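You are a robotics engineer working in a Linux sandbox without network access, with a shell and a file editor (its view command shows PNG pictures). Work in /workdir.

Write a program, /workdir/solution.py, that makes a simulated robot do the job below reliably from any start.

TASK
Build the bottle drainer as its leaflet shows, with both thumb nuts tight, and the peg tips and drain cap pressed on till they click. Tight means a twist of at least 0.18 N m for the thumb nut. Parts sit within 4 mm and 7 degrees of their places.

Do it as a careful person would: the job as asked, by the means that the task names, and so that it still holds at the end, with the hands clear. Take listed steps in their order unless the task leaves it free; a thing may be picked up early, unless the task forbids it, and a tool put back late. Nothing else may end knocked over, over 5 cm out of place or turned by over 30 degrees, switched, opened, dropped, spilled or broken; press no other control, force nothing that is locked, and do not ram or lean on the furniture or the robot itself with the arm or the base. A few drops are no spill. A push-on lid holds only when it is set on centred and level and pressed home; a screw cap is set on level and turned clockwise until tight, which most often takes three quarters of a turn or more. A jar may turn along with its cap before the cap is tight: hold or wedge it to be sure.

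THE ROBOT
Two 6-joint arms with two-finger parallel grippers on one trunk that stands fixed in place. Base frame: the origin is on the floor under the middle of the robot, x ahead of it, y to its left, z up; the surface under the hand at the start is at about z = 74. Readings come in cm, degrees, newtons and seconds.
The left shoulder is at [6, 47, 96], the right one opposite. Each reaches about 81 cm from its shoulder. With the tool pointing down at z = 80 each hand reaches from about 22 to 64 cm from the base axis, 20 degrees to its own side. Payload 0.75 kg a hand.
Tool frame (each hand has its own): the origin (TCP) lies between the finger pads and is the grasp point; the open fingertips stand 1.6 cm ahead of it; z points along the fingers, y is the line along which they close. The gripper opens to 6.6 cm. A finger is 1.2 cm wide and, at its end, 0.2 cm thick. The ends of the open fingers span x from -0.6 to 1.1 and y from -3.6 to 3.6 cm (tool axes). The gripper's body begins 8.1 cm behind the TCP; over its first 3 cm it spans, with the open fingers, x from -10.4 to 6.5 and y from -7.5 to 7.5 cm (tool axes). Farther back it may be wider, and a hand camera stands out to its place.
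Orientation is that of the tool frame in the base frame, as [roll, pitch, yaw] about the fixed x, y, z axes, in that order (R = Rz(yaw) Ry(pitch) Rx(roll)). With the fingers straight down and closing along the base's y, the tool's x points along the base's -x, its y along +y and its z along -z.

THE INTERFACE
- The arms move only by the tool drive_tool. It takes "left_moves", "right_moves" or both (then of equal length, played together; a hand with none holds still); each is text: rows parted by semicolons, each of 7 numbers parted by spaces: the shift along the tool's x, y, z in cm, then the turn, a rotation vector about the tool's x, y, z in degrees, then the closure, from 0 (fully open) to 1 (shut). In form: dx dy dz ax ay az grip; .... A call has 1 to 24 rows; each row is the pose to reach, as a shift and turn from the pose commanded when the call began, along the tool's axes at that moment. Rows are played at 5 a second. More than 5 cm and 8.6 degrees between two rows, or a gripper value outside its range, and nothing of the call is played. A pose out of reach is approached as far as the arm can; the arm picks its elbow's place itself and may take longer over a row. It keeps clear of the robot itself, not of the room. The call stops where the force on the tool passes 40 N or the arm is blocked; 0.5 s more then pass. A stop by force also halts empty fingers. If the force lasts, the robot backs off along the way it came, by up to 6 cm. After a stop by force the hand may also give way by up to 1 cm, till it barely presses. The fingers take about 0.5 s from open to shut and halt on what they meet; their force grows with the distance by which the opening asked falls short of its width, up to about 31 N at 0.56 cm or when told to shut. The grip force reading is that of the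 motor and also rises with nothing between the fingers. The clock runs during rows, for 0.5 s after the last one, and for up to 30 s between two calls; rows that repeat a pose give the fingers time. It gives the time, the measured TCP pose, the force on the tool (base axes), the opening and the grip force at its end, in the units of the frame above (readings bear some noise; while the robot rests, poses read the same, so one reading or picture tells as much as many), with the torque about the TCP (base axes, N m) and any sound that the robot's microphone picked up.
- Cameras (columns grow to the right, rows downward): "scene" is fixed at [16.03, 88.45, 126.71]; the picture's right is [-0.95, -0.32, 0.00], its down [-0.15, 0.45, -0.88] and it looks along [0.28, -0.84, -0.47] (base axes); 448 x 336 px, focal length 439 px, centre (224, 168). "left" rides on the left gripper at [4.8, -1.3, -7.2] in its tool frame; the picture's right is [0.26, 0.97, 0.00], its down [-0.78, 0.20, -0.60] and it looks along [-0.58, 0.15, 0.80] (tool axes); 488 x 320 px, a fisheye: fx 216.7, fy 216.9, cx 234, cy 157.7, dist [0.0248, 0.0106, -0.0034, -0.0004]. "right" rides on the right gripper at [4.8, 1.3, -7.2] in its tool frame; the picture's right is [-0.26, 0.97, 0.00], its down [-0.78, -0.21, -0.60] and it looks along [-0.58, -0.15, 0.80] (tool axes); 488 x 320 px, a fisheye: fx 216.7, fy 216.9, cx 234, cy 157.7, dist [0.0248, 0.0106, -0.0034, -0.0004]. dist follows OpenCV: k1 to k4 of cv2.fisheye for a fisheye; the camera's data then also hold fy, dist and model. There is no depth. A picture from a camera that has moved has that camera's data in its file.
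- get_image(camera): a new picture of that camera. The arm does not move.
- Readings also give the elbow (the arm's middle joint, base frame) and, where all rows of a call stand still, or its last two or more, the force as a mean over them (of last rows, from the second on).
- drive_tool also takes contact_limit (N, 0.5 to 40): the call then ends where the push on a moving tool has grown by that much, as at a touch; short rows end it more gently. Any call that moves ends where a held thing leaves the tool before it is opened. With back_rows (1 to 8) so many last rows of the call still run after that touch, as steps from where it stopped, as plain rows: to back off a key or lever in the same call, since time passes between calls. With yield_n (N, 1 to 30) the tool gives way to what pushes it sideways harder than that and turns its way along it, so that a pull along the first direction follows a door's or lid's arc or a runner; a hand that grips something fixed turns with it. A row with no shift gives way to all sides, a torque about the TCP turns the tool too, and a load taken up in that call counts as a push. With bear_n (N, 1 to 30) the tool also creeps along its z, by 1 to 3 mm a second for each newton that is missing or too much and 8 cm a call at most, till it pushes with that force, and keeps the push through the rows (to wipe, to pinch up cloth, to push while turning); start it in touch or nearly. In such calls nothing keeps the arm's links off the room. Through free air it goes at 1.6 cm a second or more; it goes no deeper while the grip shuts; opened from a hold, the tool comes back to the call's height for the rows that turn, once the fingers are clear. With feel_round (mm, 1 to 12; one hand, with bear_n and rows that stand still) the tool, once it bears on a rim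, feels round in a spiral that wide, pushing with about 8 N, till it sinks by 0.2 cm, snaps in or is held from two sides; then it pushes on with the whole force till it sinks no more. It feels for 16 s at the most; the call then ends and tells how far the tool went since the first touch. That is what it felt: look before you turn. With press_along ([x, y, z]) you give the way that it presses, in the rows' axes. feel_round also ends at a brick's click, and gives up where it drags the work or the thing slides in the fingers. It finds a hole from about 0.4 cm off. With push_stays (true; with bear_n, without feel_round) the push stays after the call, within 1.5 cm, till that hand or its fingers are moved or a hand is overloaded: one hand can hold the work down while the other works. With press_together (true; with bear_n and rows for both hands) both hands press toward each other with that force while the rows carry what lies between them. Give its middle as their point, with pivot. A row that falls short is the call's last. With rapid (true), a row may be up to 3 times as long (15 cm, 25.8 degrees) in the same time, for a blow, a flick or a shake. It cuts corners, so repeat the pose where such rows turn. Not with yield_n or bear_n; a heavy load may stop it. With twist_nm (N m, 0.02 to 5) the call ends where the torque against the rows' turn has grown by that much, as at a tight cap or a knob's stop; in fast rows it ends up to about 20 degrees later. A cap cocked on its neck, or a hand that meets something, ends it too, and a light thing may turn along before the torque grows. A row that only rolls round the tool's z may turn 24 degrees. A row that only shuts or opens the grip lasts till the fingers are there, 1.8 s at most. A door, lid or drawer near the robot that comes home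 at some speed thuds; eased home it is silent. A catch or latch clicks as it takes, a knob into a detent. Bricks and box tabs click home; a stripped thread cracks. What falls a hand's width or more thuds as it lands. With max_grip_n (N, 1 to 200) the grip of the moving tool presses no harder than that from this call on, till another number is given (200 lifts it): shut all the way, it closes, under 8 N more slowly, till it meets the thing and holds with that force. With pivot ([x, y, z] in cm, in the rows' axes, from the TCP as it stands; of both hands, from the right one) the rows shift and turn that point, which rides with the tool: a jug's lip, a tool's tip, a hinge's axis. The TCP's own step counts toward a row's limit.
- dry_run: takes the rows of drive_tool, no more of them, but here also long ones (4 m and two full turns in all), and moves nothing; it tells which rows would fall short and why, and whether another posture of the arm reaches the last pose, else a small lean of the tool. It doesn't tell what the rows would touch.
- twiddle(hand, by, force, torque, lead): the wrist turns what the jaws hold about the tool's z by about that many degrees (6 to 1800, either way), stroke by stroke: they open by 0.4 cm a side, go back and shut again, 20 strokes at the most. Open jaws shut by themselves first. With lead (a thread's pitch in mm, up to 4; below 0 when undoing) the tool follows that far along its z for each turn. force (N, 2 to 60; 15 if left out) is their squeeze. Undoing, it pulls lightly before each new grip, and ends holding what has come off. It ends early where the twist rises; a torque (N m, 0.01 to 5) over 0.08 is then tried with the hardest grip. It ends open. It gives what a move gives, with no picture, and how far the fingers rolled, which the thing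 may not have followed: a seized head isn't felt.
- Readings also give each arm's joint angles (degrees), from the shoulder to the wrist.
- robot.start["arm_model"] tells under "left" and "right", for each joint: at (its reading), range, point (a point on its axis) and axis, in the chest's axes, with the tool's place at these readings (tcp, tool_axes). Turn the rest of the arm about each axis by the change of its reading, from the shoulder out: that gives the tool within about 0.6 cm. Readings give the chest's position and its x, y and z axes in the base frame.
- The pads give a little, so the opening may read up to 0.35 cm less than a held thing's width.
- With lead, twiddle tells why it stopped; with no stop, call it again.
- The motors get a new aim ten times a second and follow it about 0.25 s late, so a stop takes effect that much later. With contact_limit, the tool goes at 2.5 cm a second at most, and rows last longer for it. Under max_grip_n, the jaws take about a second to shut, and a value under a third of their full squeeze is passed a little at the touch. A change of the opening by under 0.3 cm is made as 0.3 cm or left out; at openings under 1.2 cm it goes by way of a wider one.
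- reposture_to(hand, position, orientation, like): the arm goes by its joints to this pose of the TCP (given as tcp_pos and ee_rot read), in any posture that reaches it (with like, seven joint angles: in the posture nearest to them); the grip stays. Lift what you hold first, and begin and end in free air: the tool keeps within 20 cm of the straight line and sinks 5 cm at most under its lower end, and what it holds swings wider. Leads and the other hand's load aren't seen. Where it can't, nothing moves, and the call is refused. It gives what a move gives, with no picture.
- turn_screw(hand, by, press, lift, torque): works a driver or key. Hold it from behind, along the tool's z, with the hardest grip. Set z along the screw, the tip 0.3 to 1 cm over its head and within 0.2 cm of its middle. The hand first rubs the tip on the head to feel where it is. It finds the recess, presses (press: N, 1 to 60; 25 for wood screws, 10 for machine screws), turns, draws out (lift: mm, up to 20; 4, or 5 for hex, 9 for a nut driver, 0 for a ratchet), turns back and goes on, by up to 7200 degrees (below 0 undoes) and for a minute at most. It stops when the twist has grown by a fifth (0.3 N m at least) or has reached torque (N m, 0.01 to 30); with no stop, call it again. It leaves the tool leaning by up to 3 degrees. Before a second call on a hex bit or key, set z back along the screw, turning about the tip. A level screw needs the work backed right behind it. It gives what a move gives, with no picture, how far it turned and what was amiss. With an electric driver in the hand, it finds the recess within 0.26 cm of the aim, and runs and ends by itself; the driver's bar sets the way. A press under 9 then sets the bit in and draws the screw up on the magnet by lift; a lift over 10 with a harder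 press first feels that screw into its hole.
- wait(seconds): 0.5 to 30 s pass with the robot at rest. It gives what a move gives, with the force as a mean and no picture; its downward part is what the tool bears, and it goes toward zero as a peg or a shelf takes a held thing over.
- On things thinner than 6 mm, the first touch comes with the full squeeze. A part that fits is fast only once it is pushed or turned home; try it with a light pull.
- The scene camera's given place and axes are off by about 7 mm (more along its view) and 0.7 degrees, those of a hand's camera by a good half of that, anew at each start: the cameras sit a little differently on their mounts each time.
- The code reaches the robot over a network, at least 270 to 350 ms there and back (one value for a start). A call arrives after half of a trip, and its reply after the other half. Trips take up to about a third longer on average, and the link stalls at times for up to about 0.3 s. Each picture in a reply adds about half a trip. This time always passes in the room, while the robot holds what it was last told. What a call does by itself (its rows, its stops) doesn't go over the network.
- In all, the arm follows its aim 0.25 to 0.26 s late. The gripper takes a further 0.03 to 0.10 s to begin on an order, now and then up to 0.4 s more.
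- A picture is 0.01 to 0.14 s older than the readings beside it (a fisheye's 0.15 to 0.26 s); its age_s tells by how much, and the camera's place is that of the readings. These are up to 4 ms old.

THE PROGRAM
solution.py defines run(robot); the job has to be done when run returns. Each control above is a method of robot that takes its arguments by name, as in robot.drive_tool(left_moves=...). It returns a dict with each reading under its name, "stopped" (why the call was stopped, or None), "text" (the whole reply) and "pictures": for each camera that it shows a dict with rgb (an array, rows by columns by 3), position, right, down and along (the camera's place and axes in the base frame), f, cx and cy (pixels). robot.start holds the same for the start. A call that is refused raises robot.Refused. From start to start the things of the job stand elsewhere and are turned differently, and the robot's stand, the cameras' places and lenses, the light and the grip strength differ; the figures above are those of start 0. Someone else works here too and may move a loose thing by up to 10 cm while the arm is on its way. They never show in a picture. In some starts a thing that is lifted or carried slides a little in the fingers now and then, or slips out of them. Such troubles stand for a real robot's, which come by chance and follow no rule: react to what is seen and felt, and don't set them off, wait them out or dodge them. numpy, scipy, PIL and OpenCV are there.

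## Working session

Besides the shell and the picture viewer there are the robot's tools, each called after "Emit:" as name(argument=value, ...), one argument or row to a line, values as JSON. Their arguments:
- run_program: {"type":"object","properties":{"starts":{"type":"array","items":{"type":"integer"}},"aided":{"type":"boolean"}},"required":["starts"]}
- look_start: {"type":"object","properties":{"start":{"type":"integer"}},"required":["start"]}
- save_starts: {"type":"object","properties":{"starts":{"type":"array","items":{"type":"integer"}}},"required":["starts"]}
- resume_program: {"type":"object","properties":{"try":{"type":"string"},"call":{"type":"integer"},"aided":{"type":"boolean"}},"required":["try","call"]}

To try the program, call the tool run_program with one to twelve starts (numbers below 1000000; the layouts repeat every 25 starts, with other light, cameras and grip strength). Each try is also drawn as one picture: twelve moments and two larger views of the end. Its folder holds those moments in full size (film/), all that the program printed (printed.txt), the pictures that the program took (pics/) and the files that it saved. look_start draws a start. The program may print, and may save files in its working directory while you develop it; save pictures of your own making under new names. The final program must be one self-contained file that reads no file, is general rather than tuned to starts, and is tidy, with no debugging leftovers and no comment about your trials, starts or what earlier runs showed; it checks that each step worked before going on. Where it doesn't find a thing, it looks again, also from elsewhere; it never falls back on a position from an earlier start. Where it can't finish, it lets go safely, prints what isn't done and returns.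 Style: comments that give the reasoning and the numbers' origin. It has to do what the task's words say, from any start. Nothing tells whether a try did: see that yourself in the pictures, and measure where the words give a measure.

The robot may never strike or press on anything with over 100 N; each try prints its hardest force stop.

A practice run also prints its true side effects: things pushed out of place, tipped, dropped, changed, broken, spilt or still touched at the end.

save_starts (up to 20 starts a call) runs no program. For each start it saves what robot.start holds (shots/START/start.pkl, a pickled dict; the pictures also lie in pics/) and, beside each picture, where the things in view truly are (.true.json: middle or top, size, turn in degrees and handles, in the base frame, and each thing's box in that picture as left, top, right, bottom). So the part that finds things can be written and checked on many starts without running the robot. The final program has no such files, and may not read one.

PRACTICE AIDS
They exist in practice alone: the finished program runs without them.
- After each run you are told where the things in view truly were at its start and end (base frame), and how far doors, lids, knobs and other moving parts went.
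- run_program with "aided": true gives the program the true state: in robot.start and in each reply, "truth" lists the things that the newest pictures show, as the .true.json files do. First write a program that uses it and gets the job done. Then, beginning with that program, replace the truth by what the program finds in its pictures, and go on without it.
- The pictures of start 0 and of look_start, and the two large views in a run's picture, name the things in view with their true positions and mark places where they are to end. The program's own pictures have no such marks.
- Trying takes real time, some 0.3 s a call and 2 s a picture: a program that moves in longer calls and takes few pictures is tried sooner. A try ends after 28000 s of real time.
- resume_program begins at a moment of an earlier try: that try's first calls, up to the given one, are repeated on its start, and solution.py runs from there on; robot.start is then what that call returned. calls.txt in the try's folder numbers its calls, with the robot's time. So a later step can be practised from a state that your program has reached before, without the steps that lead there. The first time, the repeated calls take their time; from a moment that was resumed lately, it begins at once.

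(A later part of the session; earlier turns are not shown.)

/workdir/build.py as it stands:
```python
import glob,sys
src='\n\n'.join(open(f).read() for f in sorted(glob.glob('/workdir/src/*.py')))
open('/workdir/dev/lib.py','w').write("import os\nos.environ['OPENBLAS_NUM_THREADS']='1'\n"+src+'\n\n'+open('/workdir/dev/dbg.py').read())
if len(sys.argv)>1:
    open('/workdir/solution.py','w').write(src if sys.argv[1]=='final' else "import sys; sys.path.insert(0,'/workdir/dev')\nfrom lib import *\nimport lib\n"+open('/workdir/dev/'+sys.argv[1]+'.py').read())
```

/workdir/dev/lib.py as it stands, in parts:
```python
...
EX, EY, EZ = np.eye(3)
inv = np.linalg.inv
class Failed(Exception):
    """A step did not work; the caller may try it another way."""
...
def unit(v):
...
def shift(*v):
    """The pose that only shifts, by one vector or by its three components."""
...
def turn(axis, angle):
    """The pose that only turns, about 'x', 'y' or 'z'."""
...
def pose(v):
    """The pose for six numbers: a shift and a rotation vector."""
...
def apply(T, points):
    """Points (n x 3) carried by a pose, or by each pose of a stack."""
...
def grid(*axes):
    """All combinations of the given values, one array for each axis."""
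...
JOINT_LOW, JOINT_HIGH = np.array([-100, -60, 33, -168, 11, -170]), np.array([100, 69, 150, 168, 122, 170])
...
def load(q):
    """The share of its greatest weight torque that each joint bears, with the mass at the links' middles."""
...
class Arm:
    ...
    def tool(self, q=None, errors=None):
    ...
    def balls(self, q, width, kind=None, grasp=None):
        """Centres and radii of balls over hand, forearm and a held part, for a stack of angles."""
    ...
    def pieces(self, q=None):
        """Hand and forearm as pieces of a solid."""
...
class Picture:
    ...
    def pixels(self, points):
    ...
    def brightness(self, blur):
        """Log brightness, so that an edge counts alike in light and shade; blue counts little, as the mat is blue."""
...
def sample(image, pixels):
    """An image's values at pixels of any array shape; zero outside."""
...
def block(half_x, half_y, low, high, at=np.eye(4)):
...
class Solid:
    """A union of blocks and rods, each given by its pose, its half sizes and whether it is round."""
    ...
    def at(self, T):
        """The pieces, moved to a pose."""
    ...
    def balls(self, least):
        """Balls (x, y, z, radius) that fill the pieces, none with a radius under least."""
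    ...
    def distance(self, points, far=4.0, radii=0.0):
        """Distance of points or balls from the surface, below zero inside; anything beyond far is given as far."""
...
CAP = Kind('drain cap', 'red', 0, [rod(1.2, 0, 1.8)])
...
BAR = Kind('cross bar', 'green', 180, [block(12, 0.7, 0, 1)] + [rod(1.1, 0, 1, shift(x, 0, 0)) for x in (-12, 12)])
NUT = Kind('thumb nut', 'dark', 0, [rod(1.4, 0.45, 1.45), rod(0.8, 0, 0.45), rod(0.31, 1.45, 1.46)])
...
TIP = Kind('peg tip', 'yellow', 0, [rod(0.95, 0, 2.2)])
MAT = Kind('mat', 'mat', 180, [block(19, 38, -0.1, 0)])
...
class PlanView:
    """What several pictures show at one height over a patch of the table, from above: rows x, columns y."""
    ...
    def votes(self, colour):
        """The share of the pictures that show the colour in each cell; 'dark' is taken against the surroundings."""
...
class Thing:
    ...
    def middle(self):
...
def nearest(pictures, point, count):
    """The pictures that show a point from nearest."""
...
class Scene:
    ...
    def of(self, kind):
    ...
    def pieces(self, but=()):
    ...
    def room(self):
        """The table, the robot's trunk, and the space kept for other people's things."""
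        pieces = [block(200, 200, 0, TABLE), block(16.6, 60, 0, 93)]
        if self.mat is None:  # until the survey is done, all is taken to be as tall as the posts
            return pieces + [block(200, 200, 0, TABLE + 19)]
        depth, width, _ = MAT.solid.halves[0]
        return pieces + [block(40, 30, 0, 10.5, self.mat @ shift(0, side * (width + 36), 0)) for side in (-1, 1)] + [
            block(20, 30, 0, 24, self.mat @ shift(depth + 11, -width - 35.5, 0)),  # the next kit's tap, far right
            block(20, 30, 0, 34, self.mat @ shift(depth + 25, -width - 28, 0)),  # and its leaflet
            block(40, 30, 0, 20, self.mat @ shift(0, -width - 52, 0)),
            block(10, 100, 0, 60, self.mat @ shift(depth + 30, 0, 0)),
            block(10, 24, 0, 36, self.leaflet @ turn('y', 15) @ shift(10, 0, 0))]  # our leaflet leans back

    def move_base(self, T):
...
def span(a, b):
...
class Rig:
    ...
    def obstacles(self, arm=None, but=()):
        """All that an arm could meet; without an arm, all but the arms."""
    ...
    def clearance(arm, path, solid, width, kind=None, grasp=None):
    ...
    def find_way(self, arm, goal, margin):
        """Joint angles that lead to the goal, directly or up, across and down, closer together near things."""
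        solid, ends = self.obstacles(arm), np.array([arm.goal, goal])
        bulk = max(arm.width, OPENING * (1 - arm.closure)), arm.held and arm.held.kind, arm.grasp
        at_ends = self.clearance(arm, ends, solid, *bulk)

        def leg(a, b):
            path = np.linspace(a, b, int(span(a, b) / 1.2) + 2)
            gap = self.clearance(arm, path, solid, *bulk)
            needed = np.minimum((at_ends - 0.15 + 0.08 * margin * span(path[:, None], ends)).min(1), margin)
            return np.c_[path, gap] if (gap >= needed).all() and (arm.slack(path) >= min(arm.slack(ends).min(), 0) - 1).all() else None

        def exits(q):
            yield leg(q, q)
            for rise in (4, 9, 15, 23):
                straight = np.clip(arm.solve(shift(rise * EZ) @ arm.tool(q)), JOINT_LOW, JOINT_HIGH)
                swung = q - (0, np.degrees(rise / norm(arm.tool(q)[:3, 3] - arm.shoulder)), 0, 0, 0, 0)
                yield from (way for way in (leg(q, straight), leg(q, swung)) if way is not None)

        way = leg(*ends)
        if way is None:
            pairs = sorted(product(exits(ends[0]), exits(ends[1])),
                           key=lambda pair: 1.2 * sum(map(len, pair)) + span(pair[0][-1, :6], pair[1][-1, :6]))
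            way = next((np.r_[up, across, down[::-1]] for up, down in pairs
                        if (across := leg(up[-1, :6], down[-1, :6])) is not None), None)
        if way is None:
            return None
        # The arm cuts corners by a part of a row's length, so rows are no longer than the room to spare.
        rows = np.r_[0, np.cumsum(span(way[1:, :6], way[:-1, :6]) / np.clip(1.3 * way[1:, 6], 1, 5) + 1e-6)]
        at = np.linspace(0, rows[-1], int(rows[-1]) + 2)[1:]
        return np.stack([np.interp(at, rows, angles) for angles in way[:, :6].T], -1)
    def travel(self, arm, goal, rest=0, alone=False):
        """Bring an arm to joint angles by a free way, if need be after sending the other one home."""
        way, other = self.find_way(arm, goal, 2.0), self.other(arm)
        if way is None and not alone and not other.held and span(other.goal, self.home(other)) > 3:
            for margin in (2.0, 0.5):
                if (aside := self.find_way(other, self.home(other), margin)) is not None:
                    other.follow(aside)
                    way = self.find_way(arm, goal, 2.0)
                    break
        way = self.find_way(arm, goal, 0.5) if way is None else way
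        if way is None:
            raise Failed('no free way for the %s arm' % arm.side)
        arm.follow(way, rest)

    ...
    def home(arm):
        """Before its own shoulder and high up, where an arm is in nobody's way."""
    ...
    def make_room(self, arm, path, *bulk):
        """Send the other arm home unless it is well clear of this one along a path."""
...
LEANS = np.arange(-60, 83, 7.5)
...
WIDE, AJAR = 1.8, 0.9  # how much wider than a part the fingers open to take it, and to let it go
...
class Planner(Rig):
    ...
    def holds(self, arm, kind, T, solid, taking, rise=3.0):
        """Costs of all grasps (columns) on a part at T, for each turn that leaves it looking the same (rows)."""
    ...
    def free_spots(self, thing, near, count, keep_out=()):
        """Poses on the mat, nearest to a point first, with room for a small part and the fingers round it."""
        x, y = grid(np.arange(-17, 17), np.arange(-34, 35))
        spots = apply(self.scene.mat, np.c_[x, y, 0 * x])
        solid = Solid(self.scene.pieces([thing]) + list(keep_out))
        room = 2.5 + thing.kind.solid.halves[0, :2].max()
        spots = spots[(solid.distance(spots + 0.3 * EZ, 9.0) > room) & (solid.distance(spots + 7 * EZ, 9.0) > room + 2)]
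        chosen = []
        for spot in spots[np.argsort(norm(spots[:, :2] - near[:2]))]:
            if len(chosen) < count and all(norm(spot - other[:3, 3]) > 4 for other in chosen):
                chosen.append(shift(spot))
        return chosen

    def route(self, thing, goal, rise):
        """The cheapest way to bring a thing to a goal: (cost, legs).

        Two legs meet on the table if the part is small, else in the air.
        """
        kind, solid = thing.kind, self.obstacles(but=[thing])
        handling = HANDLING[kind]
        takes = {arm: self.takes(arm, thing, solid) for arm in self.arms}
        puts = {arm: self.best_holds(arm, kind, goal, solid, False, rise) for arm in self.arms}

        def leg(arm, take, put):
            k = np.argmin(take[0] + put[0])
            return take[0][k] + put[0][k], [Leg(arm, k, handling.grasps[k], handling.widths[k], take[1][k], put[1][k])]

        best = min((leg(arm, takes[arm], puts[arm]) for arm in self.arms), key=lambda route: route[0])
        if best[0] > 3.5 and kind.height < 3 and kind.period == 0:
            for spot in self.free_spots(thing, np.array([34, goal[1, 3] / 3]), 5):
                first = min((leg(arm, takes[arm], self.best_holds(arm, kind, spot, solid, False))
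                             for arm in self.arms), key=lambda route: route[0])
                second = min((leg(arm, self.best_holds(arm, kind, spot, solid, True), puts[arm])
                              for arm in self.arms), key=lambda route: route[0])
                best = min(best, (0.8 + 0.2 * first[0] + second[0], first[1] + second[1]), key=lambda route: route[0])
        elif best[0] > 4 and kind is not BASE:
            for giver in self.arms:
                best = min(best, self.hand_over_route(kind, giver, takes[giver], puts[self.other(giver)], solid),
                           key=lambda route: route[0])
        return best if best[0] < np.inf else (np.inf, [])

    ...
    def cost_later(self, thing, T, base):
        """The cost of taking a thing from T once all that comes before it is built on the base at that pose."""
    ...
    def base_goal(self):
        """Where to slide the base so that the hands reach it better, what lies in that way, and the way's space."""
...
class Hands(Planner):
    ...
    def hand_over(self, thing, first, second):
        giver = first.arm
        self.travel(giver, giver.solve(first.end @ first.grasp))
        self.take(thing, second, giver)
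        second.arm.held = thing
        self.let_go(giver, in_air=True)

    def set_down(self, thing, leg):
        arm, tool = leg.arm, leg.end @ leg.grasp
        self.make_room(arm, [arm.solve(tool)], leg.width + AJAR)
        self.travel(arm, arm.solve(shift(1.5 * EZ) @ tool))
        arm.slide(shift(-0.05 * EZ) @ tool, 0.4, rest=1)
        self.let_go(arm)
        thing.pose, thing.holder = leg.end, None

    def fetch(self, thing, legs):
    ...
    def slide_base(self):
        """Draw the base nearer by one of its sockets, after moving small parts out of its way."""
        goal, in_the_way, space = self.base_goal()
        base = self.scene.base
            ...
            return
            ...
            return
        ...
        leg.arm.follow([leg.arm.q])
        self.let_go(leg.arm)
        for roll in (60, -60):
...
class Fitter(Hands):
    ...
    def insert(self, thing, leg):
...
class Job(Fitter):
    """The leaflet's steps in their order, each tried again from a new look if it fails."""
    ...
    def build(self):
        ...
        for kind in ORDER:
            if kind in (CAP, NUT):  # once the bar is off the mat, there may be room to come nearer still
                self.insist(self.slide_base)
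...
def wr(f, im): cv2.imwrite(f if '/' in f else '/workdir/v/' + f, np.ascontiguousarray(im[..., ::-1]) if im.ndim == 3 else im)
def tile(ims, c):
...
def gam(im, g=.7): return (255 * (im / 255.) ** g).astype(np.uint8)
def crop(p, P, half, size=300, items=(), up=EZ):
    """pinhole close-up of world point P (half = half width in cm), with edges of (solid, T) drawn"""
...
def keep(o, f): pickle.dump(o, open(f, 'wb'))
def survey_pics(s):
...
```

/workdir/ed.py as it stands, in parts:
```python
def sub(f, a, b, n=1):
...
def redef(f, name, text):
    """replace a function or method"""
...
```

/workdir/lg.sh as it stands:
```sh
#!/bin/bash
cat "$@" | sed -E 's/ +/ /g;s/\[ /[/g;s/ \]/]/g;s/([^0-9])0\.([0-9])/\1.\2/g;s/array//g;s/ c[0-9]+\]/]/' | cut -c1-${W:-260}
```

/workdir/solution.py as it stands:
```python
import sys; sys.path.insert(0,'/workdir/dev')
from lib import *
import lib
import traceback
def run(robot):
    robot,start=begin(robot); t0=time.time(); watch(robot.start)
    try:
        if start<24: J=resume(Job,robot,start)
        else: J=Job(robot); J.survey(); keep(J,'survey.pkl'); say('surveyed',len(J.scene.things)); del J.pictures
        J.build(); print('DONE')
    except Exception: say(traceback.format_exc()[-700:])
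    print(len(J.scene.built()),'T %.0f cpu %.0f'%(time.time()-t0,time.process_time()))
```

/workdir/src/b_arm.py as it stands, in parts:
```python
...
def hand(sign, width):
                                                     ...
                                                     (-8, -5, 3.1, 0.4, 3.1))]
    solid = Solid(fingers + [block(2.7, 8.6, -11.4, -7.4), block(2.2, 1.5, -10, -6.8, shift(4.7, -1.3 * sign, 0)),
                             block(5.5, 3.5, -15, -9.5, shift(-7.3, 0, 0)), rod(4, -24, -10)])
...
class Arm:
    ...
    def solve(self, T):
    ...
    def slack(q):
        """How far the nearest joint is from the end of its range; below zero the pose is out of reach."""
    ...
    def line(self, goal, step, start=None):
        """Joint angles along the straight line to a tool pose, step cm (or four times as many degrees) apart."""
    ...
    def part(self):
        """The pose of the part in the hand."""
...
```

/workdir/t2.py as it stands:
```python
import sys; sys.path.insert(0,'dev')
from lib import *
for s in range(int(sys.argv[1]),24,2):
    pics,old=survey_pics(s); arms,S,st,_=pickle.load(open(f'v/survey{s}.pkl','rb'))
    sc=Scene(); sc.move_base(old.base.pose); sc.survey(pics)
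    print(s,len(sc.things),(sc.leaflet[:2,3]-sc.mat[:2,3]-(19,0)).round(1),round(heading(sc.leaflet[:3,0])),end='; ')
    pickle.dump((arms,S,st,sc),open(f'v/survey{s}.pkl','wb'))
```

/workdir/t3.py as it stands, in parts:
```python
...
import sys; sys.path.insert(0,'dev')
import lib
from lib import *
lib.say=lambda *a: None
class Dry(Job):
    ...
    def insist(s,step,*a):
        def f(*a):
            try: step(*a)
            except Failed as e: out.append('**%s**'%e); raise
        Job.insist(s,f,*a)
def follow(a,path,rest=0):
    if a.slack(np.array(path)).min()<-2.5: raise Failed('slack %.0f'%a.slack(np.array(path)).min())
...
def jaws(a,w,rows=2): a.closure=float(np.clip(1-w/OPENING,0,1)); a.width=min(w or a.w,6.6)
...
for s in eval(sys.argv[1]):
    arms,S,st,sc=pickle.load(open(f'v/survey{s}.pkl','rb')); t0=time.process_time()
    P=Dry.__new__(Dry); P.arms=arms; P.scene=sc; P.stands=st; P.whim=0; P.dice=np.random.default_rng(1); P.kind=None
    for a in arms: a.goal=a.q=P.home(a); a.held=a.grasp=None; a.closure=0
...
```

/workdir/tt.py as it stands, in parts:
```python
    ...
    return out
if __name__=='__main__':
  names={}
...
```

```bash
cd /workdir && python - <<'E'
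from ed import *
sub('./t3.py',"            except Failed as e: out.append('**%s**'%e); raise","""            except Failed as e:
                if not s.whim: out.append('**%s %s**'%(e,[f.name for f in traceback.extract_tb(e.__traceback__)[1:]])); keep((s.arms,s.scene),'v/fail%d.pkl'%layout)
                raise""")
sub('./t3.py',"import lib\n","import lib,traceback\n")
sub('./t3.py',"t0=time.process_time()\n","t0=time.process_time(); layout=s\n")
E
(timeout 560 python t3.py "2,8,10" > o0 2>&1 & timeout 560 python t3.py "1,5,11" >o1 2>&1; wait); grep -oh '^[0-9]*:\|\*\*.*\*\*' o0 o1; cat > t13.py <<'E'
import sys; sys.path.insert(0,'dev')
from lib import *
def draw(arms,sc,k=5):
    x,y=np.mgrid[75:15:-1/k,50:-50:-1/k]; im=np.full(x.shape+(3,),255,np.uint8)
    for z,c in ((-.05,230),(.5,170),(3,120),(8,70),(16.5,0)):
        im[Solid(sc.pieces()+sc.room()[1:]+MAT.solid.at(sc.mat)).distance(np.dstack([x,y,0*x+74+z]))<0]=c
    for a in arms:
        C,r=a.balls(a.q[None],a.width,a.held and a.held.kind,a.grasp)
        for c in C[0]: cv2.circle(im,(int((50-c[1])*k),int((75-c[0])*k)),1,(255,0,0) if a.sign>0 else (0,0,255))
    return im
if __name__=='__main__':
  ims=[]
  for s in eval(sys.argv[1]):
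    arms,sc=pickle.load(open(f'v/fail{s}.pkl','rb')); P=Job.__new__(Job); P.arms=arms; P.scene=sc
    print(s,[(a.tool()[:3,3].round(),a.q.round(),P.clearance(a,a.q[None],P.obstacles(a),a.width).round(1)) for a in arms]); ims.append(draw(arms,sc)); cv2.putText(ims[-1],str(s),(5,290),0,.7,(0,150,0),2)
  wr('a.png',tile(ims,3))
E
python t13.py 2,8,10,1,5,11 | ./lg.sh
```

```text
2:
**no hand can take the thumb nut there ['fit', 'fetch']**
8:
**no free way for the right arm ['fit', 'insert', 'make_room', 'travel']**
10:
**no free way for the right arm ['fit', 'insert', 'make_room', 'travel']**
1:
**no free way for the left arm ['fit', 'fetch', 'take', 'take', 'travel']**
5:
**no free way for the left arm ['fit', 'fetch', 'hand_over', 'take', 'take', 'travel']**
11:
**no hand can take the cross bar there ['fit', 'fetch']**
2 [(([43., 7., 98.]), ([-48., 43., 39., 1., 96., -61.]), ([4.])), (([37., -21., 79.]), ([36., 29., 104., 9., 51., -118.]), ([2.]))]
8 [(([30., 9., 79.]), ([-60., 37., 90., 7., 61., -150.]), ([1.1])), (([39., -12., 87.]), ([39., 25., 95., 24., 50., -70.]), ([.4]))]
10 [(([32., 7., 79.]), ([-48., 30., 113., -71., 23., 108.]), ([3.1])), (([55., -10., 87.]), ([42., 46., 57., -19., 61., 39.]), ([.4]))]
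1 [(([33., 13., 86.]), ([-37., 17., 136., -123., 42., 13.]), ([3.3])), (([33., -50., 106.]), ([-5., -17., 108., -4., 89., -3.]), ([4.]))]
5 [(([38., -8., 81.]), ([-62., 56., 50., 10., 55., -32.]), ([-3.2])), (([40., 7., 97.]), ([50., 36., 69., 49., 41., -71.]), ([-2.8]))]
11 [(([50., 10., 84.]), ([-21., 54., 67., -68., 72., 27.]), ([3.9])), (([46., -0., 87.]), ([54., 51., 48., -18., 67., 55.]), ([.4]))]
```

View /workdir/v/a.png

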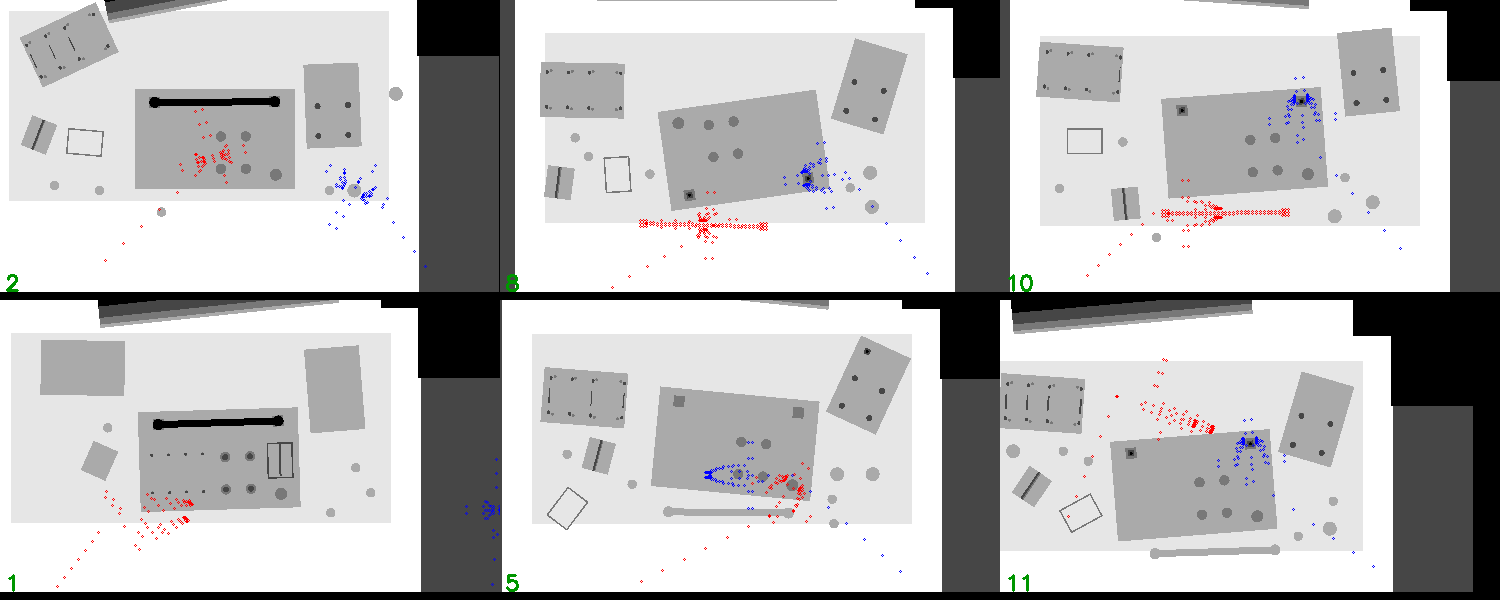

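```bash
cd /workdir && cat > t14.py <<'E'
import sys; sys.path.insert(0,'dev')
from lib import *
ims=[]
for s in range(24):
    arms,S,st,sc=pickle.load(open(f'v/survey{s}.pkl','rb'))
    print(s,'mat %.0f'%(sc.mat[0,3]-19),'bar %.1f'%sc.of(BAR)[0].pose[0,3],'min %.0f'%(min(t.pose[0,3] for t in sc.things)),end='; ')
    if s in (2,11,14,19):
        pics,_=survey_pics(s); v=PlanView(pics,sc.mat[:2,3]-(21,0),(18,45),0)
        im=np.nanmedian(np.where(v.seen[...,None],v.rgb,np.nan),0); im=gam(np.nan_to_num(im))[::-1,::-1].copy(); im[53::17,::6]=(255,0,0); ims.append(im)
wr('a.png',cv2.resize(tile(ims,2),None,fx=2,fy=2))
E
python t14.py 2>/dev/null
```

```text
0 mat 26 bar 26.9 min 27; 1 mat 31 bar 34.0 min 32; 2 mat 35 bar 37.0 min 33; 3 mat 35 bar 37.0 min 36; 4 mat 36 bar 35.6 min 34; 5 mat 30 bar 32.6 min 30; 6 mat 25 bar 25.7 min 26; 7 mat 30 bar 33.9 min 28; 8 mat 31 bar 29.9 min 29; 9 mat 25 bar 28.0 min 26; 10 mat 30 bar 32.4 min 28; 11 mat 25 bar 24.7 min 25; 12 mat 36 bar 37.3 min 33; 13 mat 25 bar 28.8 min 23; 14 mat 30 bar 29.9 min 30; 15 mat 25 bar 27.3 min 27; 16 mat 29 bar 30.0 min 30; 17 mat 30 bar 31.6 min 32; 18 mat 31 bar 34.2 min 29; 19 mat 30 bar 36.6 min 30; 20 mat 35 bar 38.2 min 36; 21 mat 34 bar 34.3 min 34; 22 mat 26 bar 30.3 min 30; 23 mat 31 bar 34.9 min 28; 
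```

View /workdir/v/a.png

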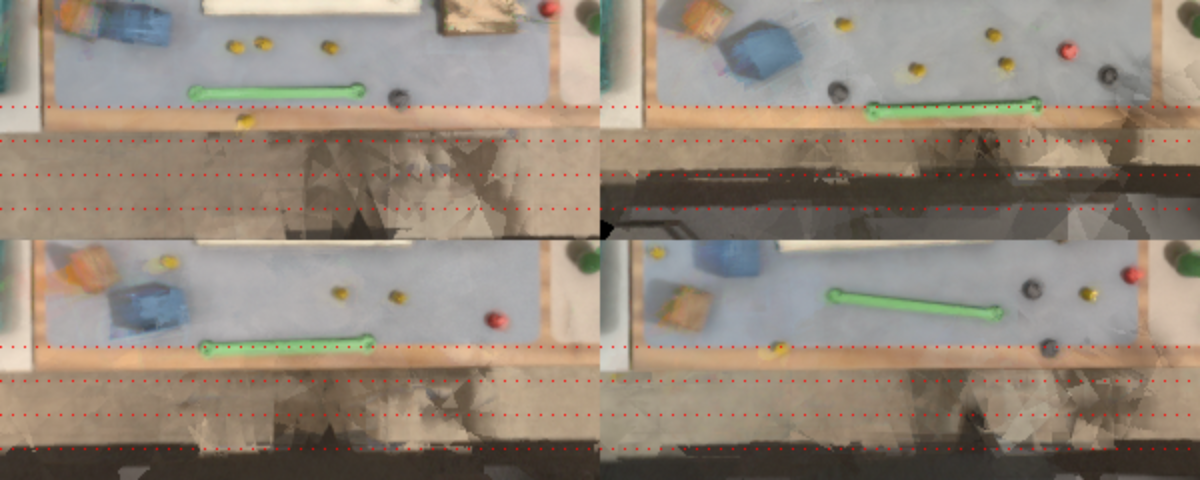

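```bash
cd /workdir && python - <<'E'
from ed import *
sub('g',"block(16.6, 60, 0, 93)","block(15.2, 60, 0, 93)")
sub('b',"block(2.2, 1.5, -10, -6.8, shift(4.7, -1.3 * sign, 0))","block(2.6, 1.6, -10, -6.8, shift(5.1, -1.3 * sign, 0))")
sub('h',"""        at_ends = self.clearance(arm, ends, solid, *bulk)
""","""        at_ends = self.clearance(arm, ends, solid, *bulk)
        if at_ends[1] < -0.1:
            return None
""")
sub('h',"""                yield from (way for way in (leg(q, straight), leg(q, swung)) if way is not None)""",
"""                back = np.clip(arm.solve(arm.tool(q) @ shift(-rise * EZ)), JOINT_LOW, JOINT_HIGH)
                yield from (way for end in (straight, swung, back) if (way := leg(q, end)) is not None)""")
sub('h',"directly or up, across and down,","directly or out, across and in,")
sub('h',"""        if way is None:
            raise Failed('no free way for the %s arm' % arm.side)
        arm.follow(way, rest)""","""        if way is not None:
            arm.follow(way, rest)
        elif min(span(arm.goal, self.home(arm)), span(goal, self.home(arm))) > 3:
            self.travel(arm, self.home(arm), 0, alone)
            self.travel(arm, goal, rest, alone)
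        else:
            raise Failed('no free way for the %s arm' % arm.side)""")
sub('h',"if need be after sending the other one home.","if need be by way of home or after sending the other one there.")
redef('j','let_go','''
    def let_go(self, arm, thing):
        """Open the fingers a little and draw the hand off the thing, up or backwards, whichever has more room."""
        width = arm.width + 0.1 + AJAR
        solid = Solid(self.obstacles(arm, [thing]).pieces + thing.kind.solid.at(arm.part()))
        arm.jaws(width)
        arm.held = None
        T = arm.tool(arm.goal)

        def merit(path):
            gap = self.clearance(arm, path, solid, width)
            return 5 * min(gap.min(), 0.3) + min(gap[-1], 2) - 0.03 * len(path) + min(arm.slack(path).min(), 0)

        arm.follow(max((arm.line(shift(length * unit(up * EZ - T[:3, 2])) @ T, 0.8)
                        for up in (0, 0.4, 1, 20) for length in (3, 5, 7)), key=merit), rest=1)
''')
sub('j',"self.let_go(giver, in_air=True)","self.let_go(giver, thing)")
sub('j',"self.let_go(arm)","self.let_go(arm, thing)")
sub('j',"self.let_go(leg.arm)","self.let_go(leg.arm, base)")
sub('k',"        self.let_go(arm)\n        arm.follow([arm.goal], rest=1)\n","        self.let_go(arm, thing)\n")
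sub('j',"""        self.travel(giver, giver.solve(first.end @ first.grasp))
""","""        q = giver.solve(first.end @ inv(giver.grasp))
        self.make_room(giver, [q], first.width, thing.kind, giver.grasp)
        self.travel(giver, q)
""")
sub('i',"grid(np.arange(-17, 17), np.arange(-34, 35))","grid(np.arange(-18.5, 17), np.arange(-35, 36))")
sub('i',"room = 2.5 + thing","room = 2.2 + thing")
sub('i',"""            for spot in self.free_spots(thing, np.array([34, goal[1, 3] / 3]), 5):
""","""            for k, spot in enumerate(self.free_spots(thing, np.array([34, goal[1, 3] / 3]), 25)):
                if k > 5 and best[0] < np.inf:
                    break
""")
sub('l',"if kind in (CAP, NUT):  # once the bar is off the mat, there may be room to come nearer still","if kind is CAP:")
E
python build.py e6; (timeout 560 python t3.py "range(0,24,2)" > o0 2>&1 & timeout 560 python t3.py "range(1,24,2)" >o1 2>&1; wait); cat o0 o1
```

```text
0: [50  7] 94 |cap L8_ |tip L8_ |nut L8_ |BL8_[42  5] |cap L8 |pos R45 R15 |bar L8 |nut L15 r330 R8 r330 |box L15 |div L8 |hoo L31 L30 L17 L15 |peg R45 R38 R38 R23 |tip L8 L8 L8 R38 22s
2: [58  8] -89 |tip L8_ R23_ L8_ |BL15_[50  7] |cap R0 |pos R53s >L45 R38 |bar L38 |nut L23 r145 R8_ R45 r95 |box L45 |div L53 |hoo L8 L8 L15 L27 |peg R38 R30 R30 R15 |tip L23 L15 L15 R30 30s
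4: [59  6] -90 |tip L8_ |nut R15_ R15_ |BL15_[50  3] |cap R8 |pos R53s >L45 R30 |bar L45 |nut R8_ L30 r130 R30 r85 |box L53 >R30 |div L45 >R23 |hoo L8 L8 L8 L17 |peg R30 R23 R23 R15 |tip R23 L23 L23 L15 28s
6: [49 14] -87 |tip L8_ |nut L8_ L8_ |BL0_[39 11] |cap R8 |pos L60s R23 |bar L8 |nut L38 r115 L8 r330 |box L15 |div L15 |hoo L8 L0 L0 L0 |peg R30 R23 R23 R15 |tip L8 L8 L15 L15 35s
8: [58  3] 98 |tip R8_ L8_ |nut R8_ |BL30_[45  1] |cap L30 |pos R38 R23 |bar L8 |nut L30 r330 R8 r335 |box L15 |div L8 |hoo L45 L45 L31 L30 |peg R38 R30 R30 R23 |tip L23 L15 L15 R30 20s
10: [56  4] -85 |box L0_ |nut R8_ |BL15_[47  1] |cap R8 |pos R68s R23 |bar L38 |nut L30 r160 R30 r125 |box L68 >R0 |div L45 >R23 |hoo L8 L8 L8 L8 |peg R23 R15 R15 R15 |tip R15 L23 L23 L15 30s
12: [60 14] -92 |cap R8_ |tip L8_ |BL8_[52 12] |cap R15 |pos R53s >L45 R53s |bar L45 |nut R53 r75 L23 r145 |box L30 |div L38 |hoo L8 L8 L8 L21 |peg R53 R38 R38 R30 |tip L23 L15 L8 L8 22s
14: [54  3] -90 |box L0_ |tip R8_ R8_ |BL15_[43  3] |cap R8 |pos R68s R23 |bar L30 |nut R8_ L45 r180 R30 r150 |box L53 >R30 |div L60 >R15 |hoo L8 L8 L8 L15 |peg R15 R8 R15 R8 |tip R15 R8 L15 L38 56s
16: [54 15] -90 |box L0_ |tip L8_ L8_ L8_ |BL8_[46 14] |cap R15 |pos R53s >L45 R45s |bar L15 |nut R8_ L8 r335 L45 r105 |box L23 |div L23 |hoo L8 L0 L0 L8 |peg R45 R38 R38 R30 |tip L8 L8 L8 L38 27s
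18: [54  4] -90 |tip R8_ |BL15_[48  3] |cap R0 |pos R53s >L45 R23 |bar L45 |nut L38 r155 R38 r120 |box L53 >R30 |div L45 >R23 |hoo L8 L8 L8 L17 |peg R23 R15 R15 R8 |tip R15 L23 L23 **no hand can take the peg tip there ['fit', 'fetch']** GAVE UP 73s
20: [62 11] -93 |tip L8_ |BL15_[53 10] |cap R8 |pos R68 >L30 R45s |bar L53 |nut R8_ L30 r130 **no hand can take the thumb nut there ['fit', 'fetch']** GAVE UP 45s
22: [49 10] -89 |cap R8 |tip L30_ |pos R53s >L45 R45 |bar L38 |nut R8_ L15 r175 R8_ R45 r85 |box L38 |div L45 |hoo L8 L0 L0 L15 |peg R38 R30 R30 R23 |tip L23 L15 L8 L8 28s
1: [57  7] -88 |tip R15_ |nut R8_ |BL15_[48  6] |cap R8 |pos R53s >L45 R30 |bar L38 |nut R8_ L15 r170 R45 r110 |box L45 |div L30 >R38 |hoo L8 L8 L8 L17 |peg R30 R23 R23 R15 |tip R23 L15 R15 L15 33s
3: [63 -6] -84 |tip L15_ |nut R8_ R8_ |BR23_[51 -7] |cap R8 |pos R53s R15 |bar L23 >R53 |nut L45 r100 R30 r125 |box L30 >R45 |div L60 >R15 |hoo L27 L21 L17 L37 |peg R15 R8 R8 R0 |tip R8 L45 L45 L38 24s
5: [58  5] -95 |cap L8_ |tip L8_ L8_ R8_ |nut R8_ |BL15_[46  3] |cap L23 |pos R53s >L45 R30 |bar L45 |nut L38 r155 R23 r130 |box L38 >R38 |div L45 >R23 |hoo L8 L0 L0 L15 |peg R23 R15 R15 R15 |tip R15 L15 R8 L8 31s
7: [51  3] -97 |BL8_[49  3] |cap R15 |pos R53s >L45 R23 |bar R45 |nut R8_ L30 r130 R23 r105 |box L30 >R45 |div L53 |hoo L8 L8 L0 L17 |peg R30 R15 R15 R15 |tip L30 L23 L15 L8 25s
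9: [48 -0] -89 |tip L8_ |BR8_[42  1] |cap R8 |pos R53s R8 |bar L30 |nut R8_ L0 r330 R15 r185 |box R60 |div L45 >R23 |hoo L8 L0 L0 L8 |peg R15 R0 R8 R0 |tip R15 L15 L15 R30 23s
11: [52 13] -85 |tip R8_ L8_ R8_ L8_ |nut L8_ |BL0_[38 11] |cap R8 |pos R53s >L45 R23 |bar L0 |nut R30 r120 L8 r330 |box L15 |div L15 |hoo L0 L0 L0 L0 |peg R30 R23 R23 R15 |tip L8 L8 L15 L15 40s
13: [52  8] -89 |cap L8_ |tip L8_ |nut R8_ |BL8_[43  5] |cap L15 |pos R68s R15 |bar L23 |nut L0 r335 R23 r130 |box L15 >R53 |div L53 |hoo L0 L0 L0 L0 |peg R23 R15 R15 R8 |tip R15 L8 L8 L8 33s
15: [49  4] -90 |box L0_ |cap R8_ |BL8_[42  2] |cap R8 |nut R45_ |pos R60s R15 |bar L30 **no free way for the right arm ['fit', 'insert', 'make_room', 'travel']** GAVE UP 16s
17: [53 13] -92 |cap R8_ |tip L8_ L8_ |BL8_[45 12] |cap R8 |pos R53s >L45 R38s |bar L23 |nut L15 r285 R45 r100 |box L23 |div L23 |hoo L8 L0 L0 L15 |peg R38 R30 R30 R23 |tip L8 L8 L8 **no hand can take the peg tip there ['fit', 'fetch']** GAVE UP 70s
19: [55 16] -86 |BL8_[52 15] |cap R23 |pos L68 R53s |bar L38 |nut L15 r185 L53 r85 |box L30 |div L30 |hoo L8 L0 L0 L30 |peg L45 R45 R45 R38 |tip L15 L8 R38 **no hand can take the peg tip there ['fit', 'fetch']** GAVE UP 82s
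21: [61 -8] -95 |box L0_ |cap R8_ |tip R8_ |BR15_[49 -7] |cap R8 |pos R53s R15 |bar R38 |nut R8_ L45 r90 R15 r180 |box R38 |div L60 >R15 |hoo L21 L21 L21 L37 |peg R15 R0 R8 R8 |tip R15 R8 L30 L38 22s
23: [54 -5] -89 |BR8_[50 -4] **no hand can take the drain cap there ['fit', 'fetch']** GAVE UP 21s
```

```bash
cd /workdir && python t13.py 17,18,19,20,15,23 | ./lg.sh | tail -2; cat > t14.py <<'E'
import sys; sys.path.insert(0,'dev')
from lib import *
for s in (17,18,19,23):
    arms,S,st,sc=pickle.load(open(f'v/survey{s}.pkl','rb')); P=Job.__new__(Job); P.arms=arms; P.scene=sc; P.whim=0; P.dice=np.random.default_rng(1)
    kind=CAP if s==23 else TIP; t=max(sc.of(kind),key=lambda t:t.pose[0,3]); goal=P.base_goal()[0]
    print(s,t.pose[:2,3],'leaflet dist',apply(inv(sc.leaflet),t.pose[:3,3])[:2],'base',goal[:2,3])
    sc.move_base(goal)
    for name,solid in (('all',P.obstacles(but=[t])),('table',Solid(sc.room()[:1])),('room',Solid(sc.room())),('noleaf',Solid(sc.room()[:-1])),('things',Solid(sc.room()[:1]+sc.pieces([t])))):
        print('  ',name,[(round(c.min(),1),LEANS[c.min(0).argmin()%len(LEANS)]) for c in [P.holds(a,kind,t.pose,solid,True)[0] for a in arms]],end='')
    print(P.cost_later(t,t.pose,goal))
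E
python t14.py | sed 's/np.float64//g'
```

```text
15 [(([27., 4., 79.]), ([-56., 30., 108., -48., 26., 78.]), ([3.3])), (([48., -10., 87.]), ([46., 40., 66., -12., 63., 48.]), ([.4]))]
23 [(([33., 50., 106.]), ([6., -16., 107., 0., 89., 10.]), ([4.])), (([50., -11., 98.]), ([40., 39., 46., -1., 87., -59.]), ([4.]))]
17 [70.01 41.82] leaflet dist [ 0.29 21.99] base [45.24 12.42]
   all [((inf), (-60.0)), ((inf), (-60.0))]   table [((0.9), (22.5)), ((inf), (-60.0))]   room [((inf), (-60.0)), ((inf), (-60.0))]   noleaf [((0.9), (22.5)), ((inf), (-60.0))]   things [((1.1), (30.0)), ((inf), (-60.0))]inf
18 [69.03 13.5 ] leaflet dist [-5.53  4.28] base [47.96  3.37]
   all [((inf), (-60.0)), ((inf), (-60.0))]   table [((1.7), (45.0)), ((inf), (-60.0))]   room [((1.7), (45.0)), ((inf), (-60.0))]   noleaf [((1.7), (45.0)), ((inf), (-60.0))]   things [((inf), (-60.0)), ((inf), (-60.0))]inf
19 [70.22 27.77] leaflet dist [-0.72 18.55] base [51.97 14.93]
   all [((inf), (-60.0)), ((inf), (-60.0))]   table [((1.1), (30.0)), ((inf), (-60.0))]   room [((inf), (-60.0)), ((inf), (-60.0))]   noleaf [((1.1), (30.0)), ((inf), (-60.0))]   things [((1.1), (30.0)), ((inf), (-60.0))]inf
23 [ 68.6  -23.51] leaflet dist [ -1.13 -25.44] base [49.94 -4.17]
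   all [((inf), (-60.0)), ((inf), (-60.0))]   table [((inf), (-60.0)), ((1.1), (30.0))]   room [((inf), (-60.0)), ((1.1), (30.0))]   noleaf [((inf), (-60.0)), ((1.1), (30.0))]   things [((inf), (-60.0)), ((inf), (-60.0))]inf
```

View /workdir/v/a.png

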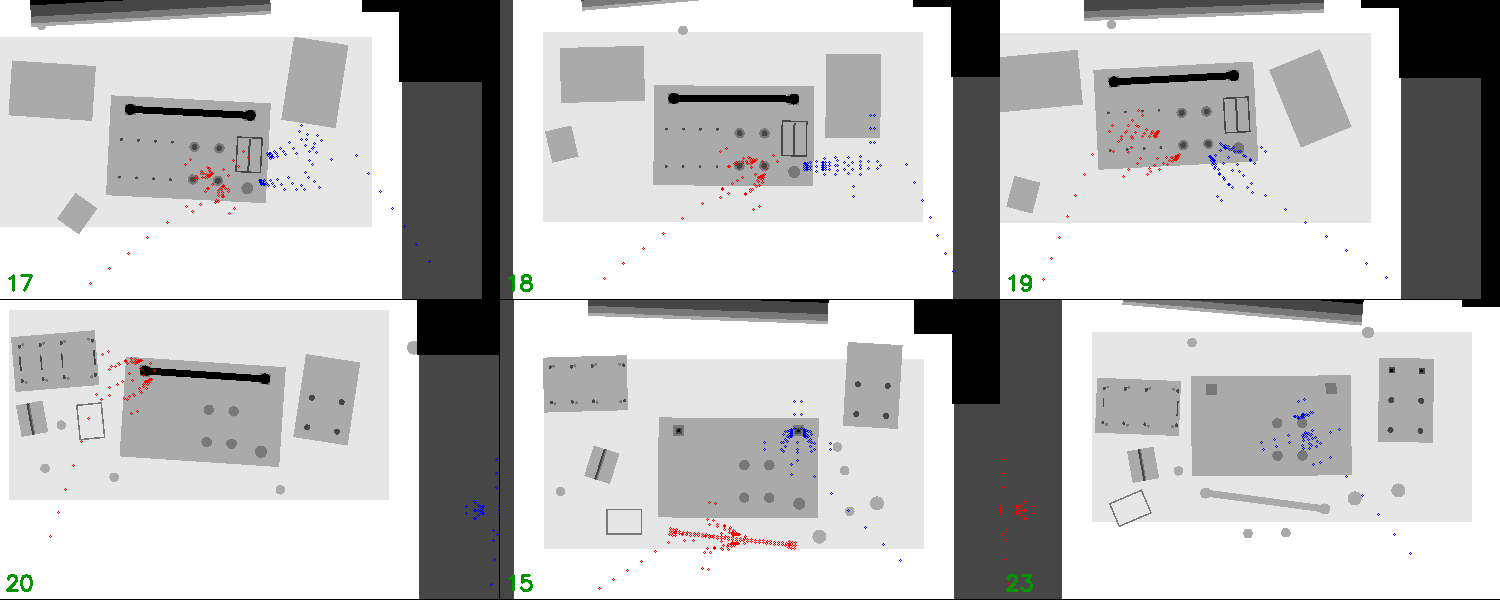

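```bash
cd /workdir && cat > t14.py <<'E'
import sys; sys.path.insert(0,'dev')
from lib import *
ims=[]
for s in (17,19,23,20):
    pics,sc=survey_pics(s); kind={23:CAP,20:NUT}.get(s,TIP); t=max(sc.of(kind),key=lambda t:t.pose[0,3])
    for p in nearest(pics,t.middle(),6)[::2]+nearest(pics,t.middle(),2)[1:]: ims.append(crop(p,t.middle(),12 if s in (20,23) else 7,300,[(kind.solid,t.pose),(Solid([block(.01,24,0,.01)]),sc.leaflet)]))
wr('a.png',tile(ims,4))
E
python t14.py
```

```text
(no output)
```

View /workdir/v/a.png

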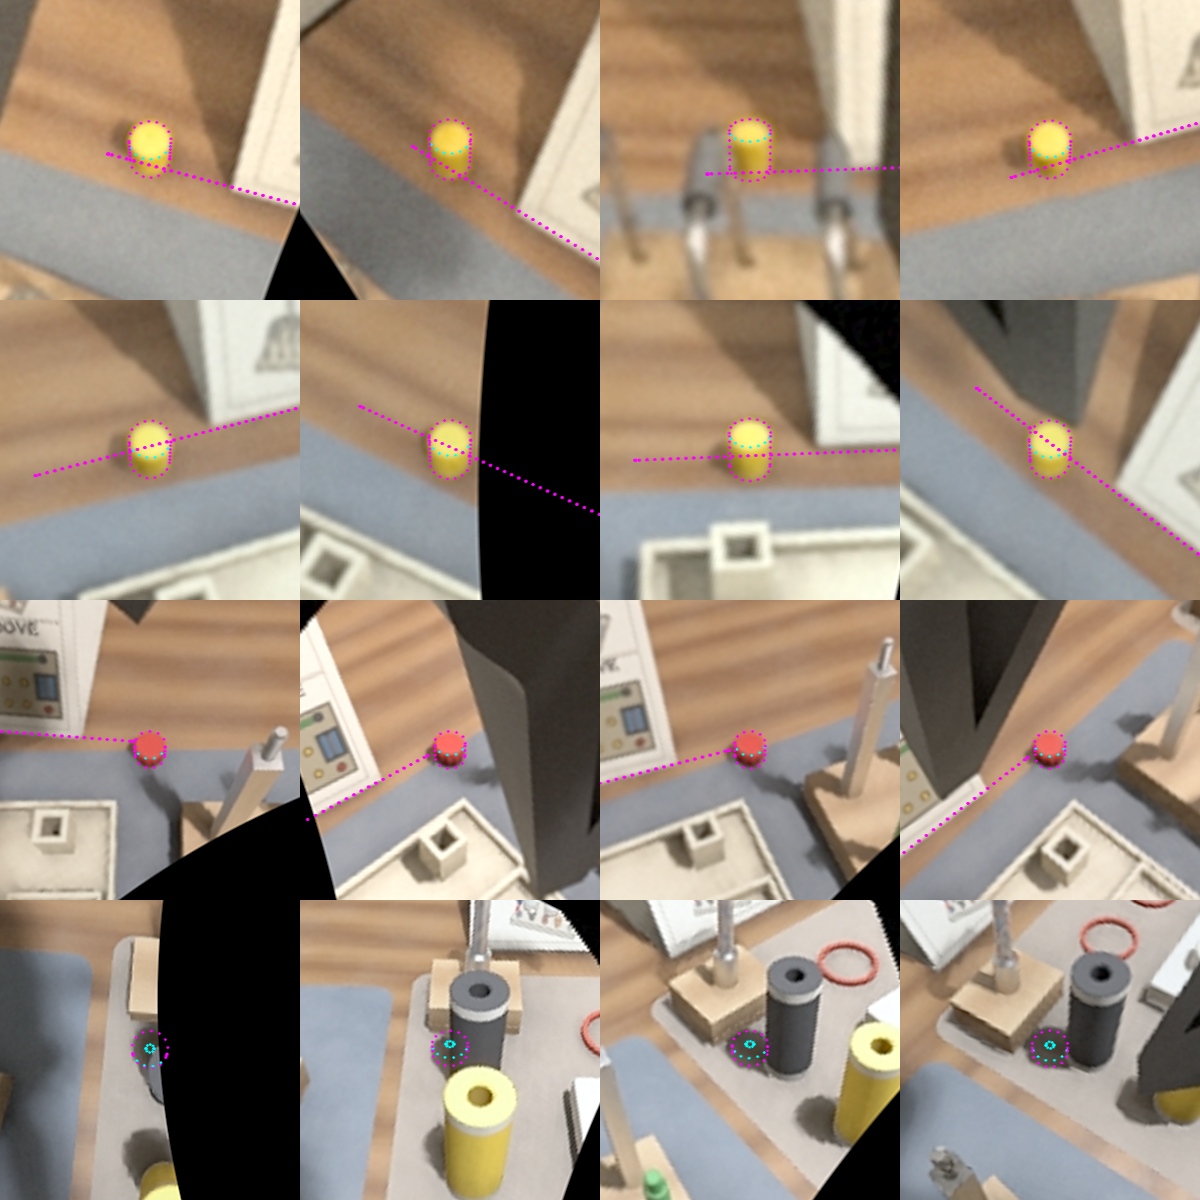

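```bash
cd /workdir && cat > t14.py <<'E'
import sys; sys.path.insert(0,'dev')
from lib import *
ims=[]
def hole(T,pics):
    ring=turn('z',np.arange(0,360,30))[:,:3,0]; out=[]
    for p in nearest(pics,T[:3,3],6):
        b=p.brightness(.5); top=apply(T,1.45*EZ); out.append(np.median(sample(b,p.pixels(top+.9*ring)))-sample(b,p.pixels(np.r_[top+.2*ring,[top]])).min())
    return np.median(out)
for s in range(24):
    pics,sc=survey_pics(s)
    for t in sc.of(NUT):
        im=crop(nearest(pics,t.middle(),2)[1],t.middle(),3,100); cv2.putText(im,'%d %.2f'%(s,hole(t.pose,pics)),(2,11),0,.4,(255,255,0)); ims.append(im)
    v=PlanView(pics,sc.mat[:2,3]+(27,3),(9,32),0); L=apply(inv(sc.leaflet),v.points); m=(L[...,0]>.7)&(L[...,0]<2)&(v.votes('paper')>.4); print(s,np.percentile(L[m][:,1],[1,99]).round(1),end=' ')
wr('a.png',tile(ims,12))
E
(python t2.py 0 > o0 2>&1 & python t2.py 1 >o1 2>&1; wait); cat o0 o1 | sed 's/\[[^]]*\][^;]*//g'; echo; python t14.py | ./lg.sh | fold -w 2000; python t14.py | W=900 ./lg.sh
```

```text
0 24 ; 2 24 ; 4 24 ; 6 24 ; 8 24 ; 10 24 ; 12 24 ; 14 24 ; 16 24 ; 18 24 ; 20 24 ; 22 24 ; 1 24 ; 3 24 ; 5 24 ; 7 24 ; 9 24 ; 11 24 ; 13 24 ; 15 24 ; 17 24 ; 19 24 ; 21 24 ; 23 24 ; 
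0 [-22.3 20.2] 1 [-24.9 17.1] 2 [-23.9 22.6] 3 [-22.6 19.7] 4 [-20.2 21.9] 5 [-20.8 21.4] 6 [-24.3 17.7] 7 [-25.4 13.4] 8 [-21.3 21.] 9 [-22. 17.9] 10 [-21.8 20.9] 11 [-24. 17.8] 12 [-17.8 24.1] 13 [-21.2 20.9] 14 [-23.8 18.3] 15 [-20.7 21.5] 16 [-23.6 18.3] 1
0 [-22.3 20.2] 1 [-24.9 17.1] 2 [-23.9 22.6] 3 [-22.6 19.7] 4 [-20.2 21.9] 5 [-20.8 21.4] 6 [-24.3 17.7] 7 [-25.4 13.4] 8 [-21.3 21.] 9 [-22. 17.9] 10 [-21.8 20.9] 11 [-24. 17.8] 12 [-17.8 24.1] 13 [-21.2 20.9] 14 [-23.8 18.3] 15 [-20.7 21.5] 16 [-23.6 18.3] 17 [-23.8 18.2] 18 [-22.9 19.3] 19 [-24.2 15.2] 20 [-20.1 22.1] 21 [-24.4 17.9] 22 [-22.3 19.7] 23 [-19.7 22.4] 
```

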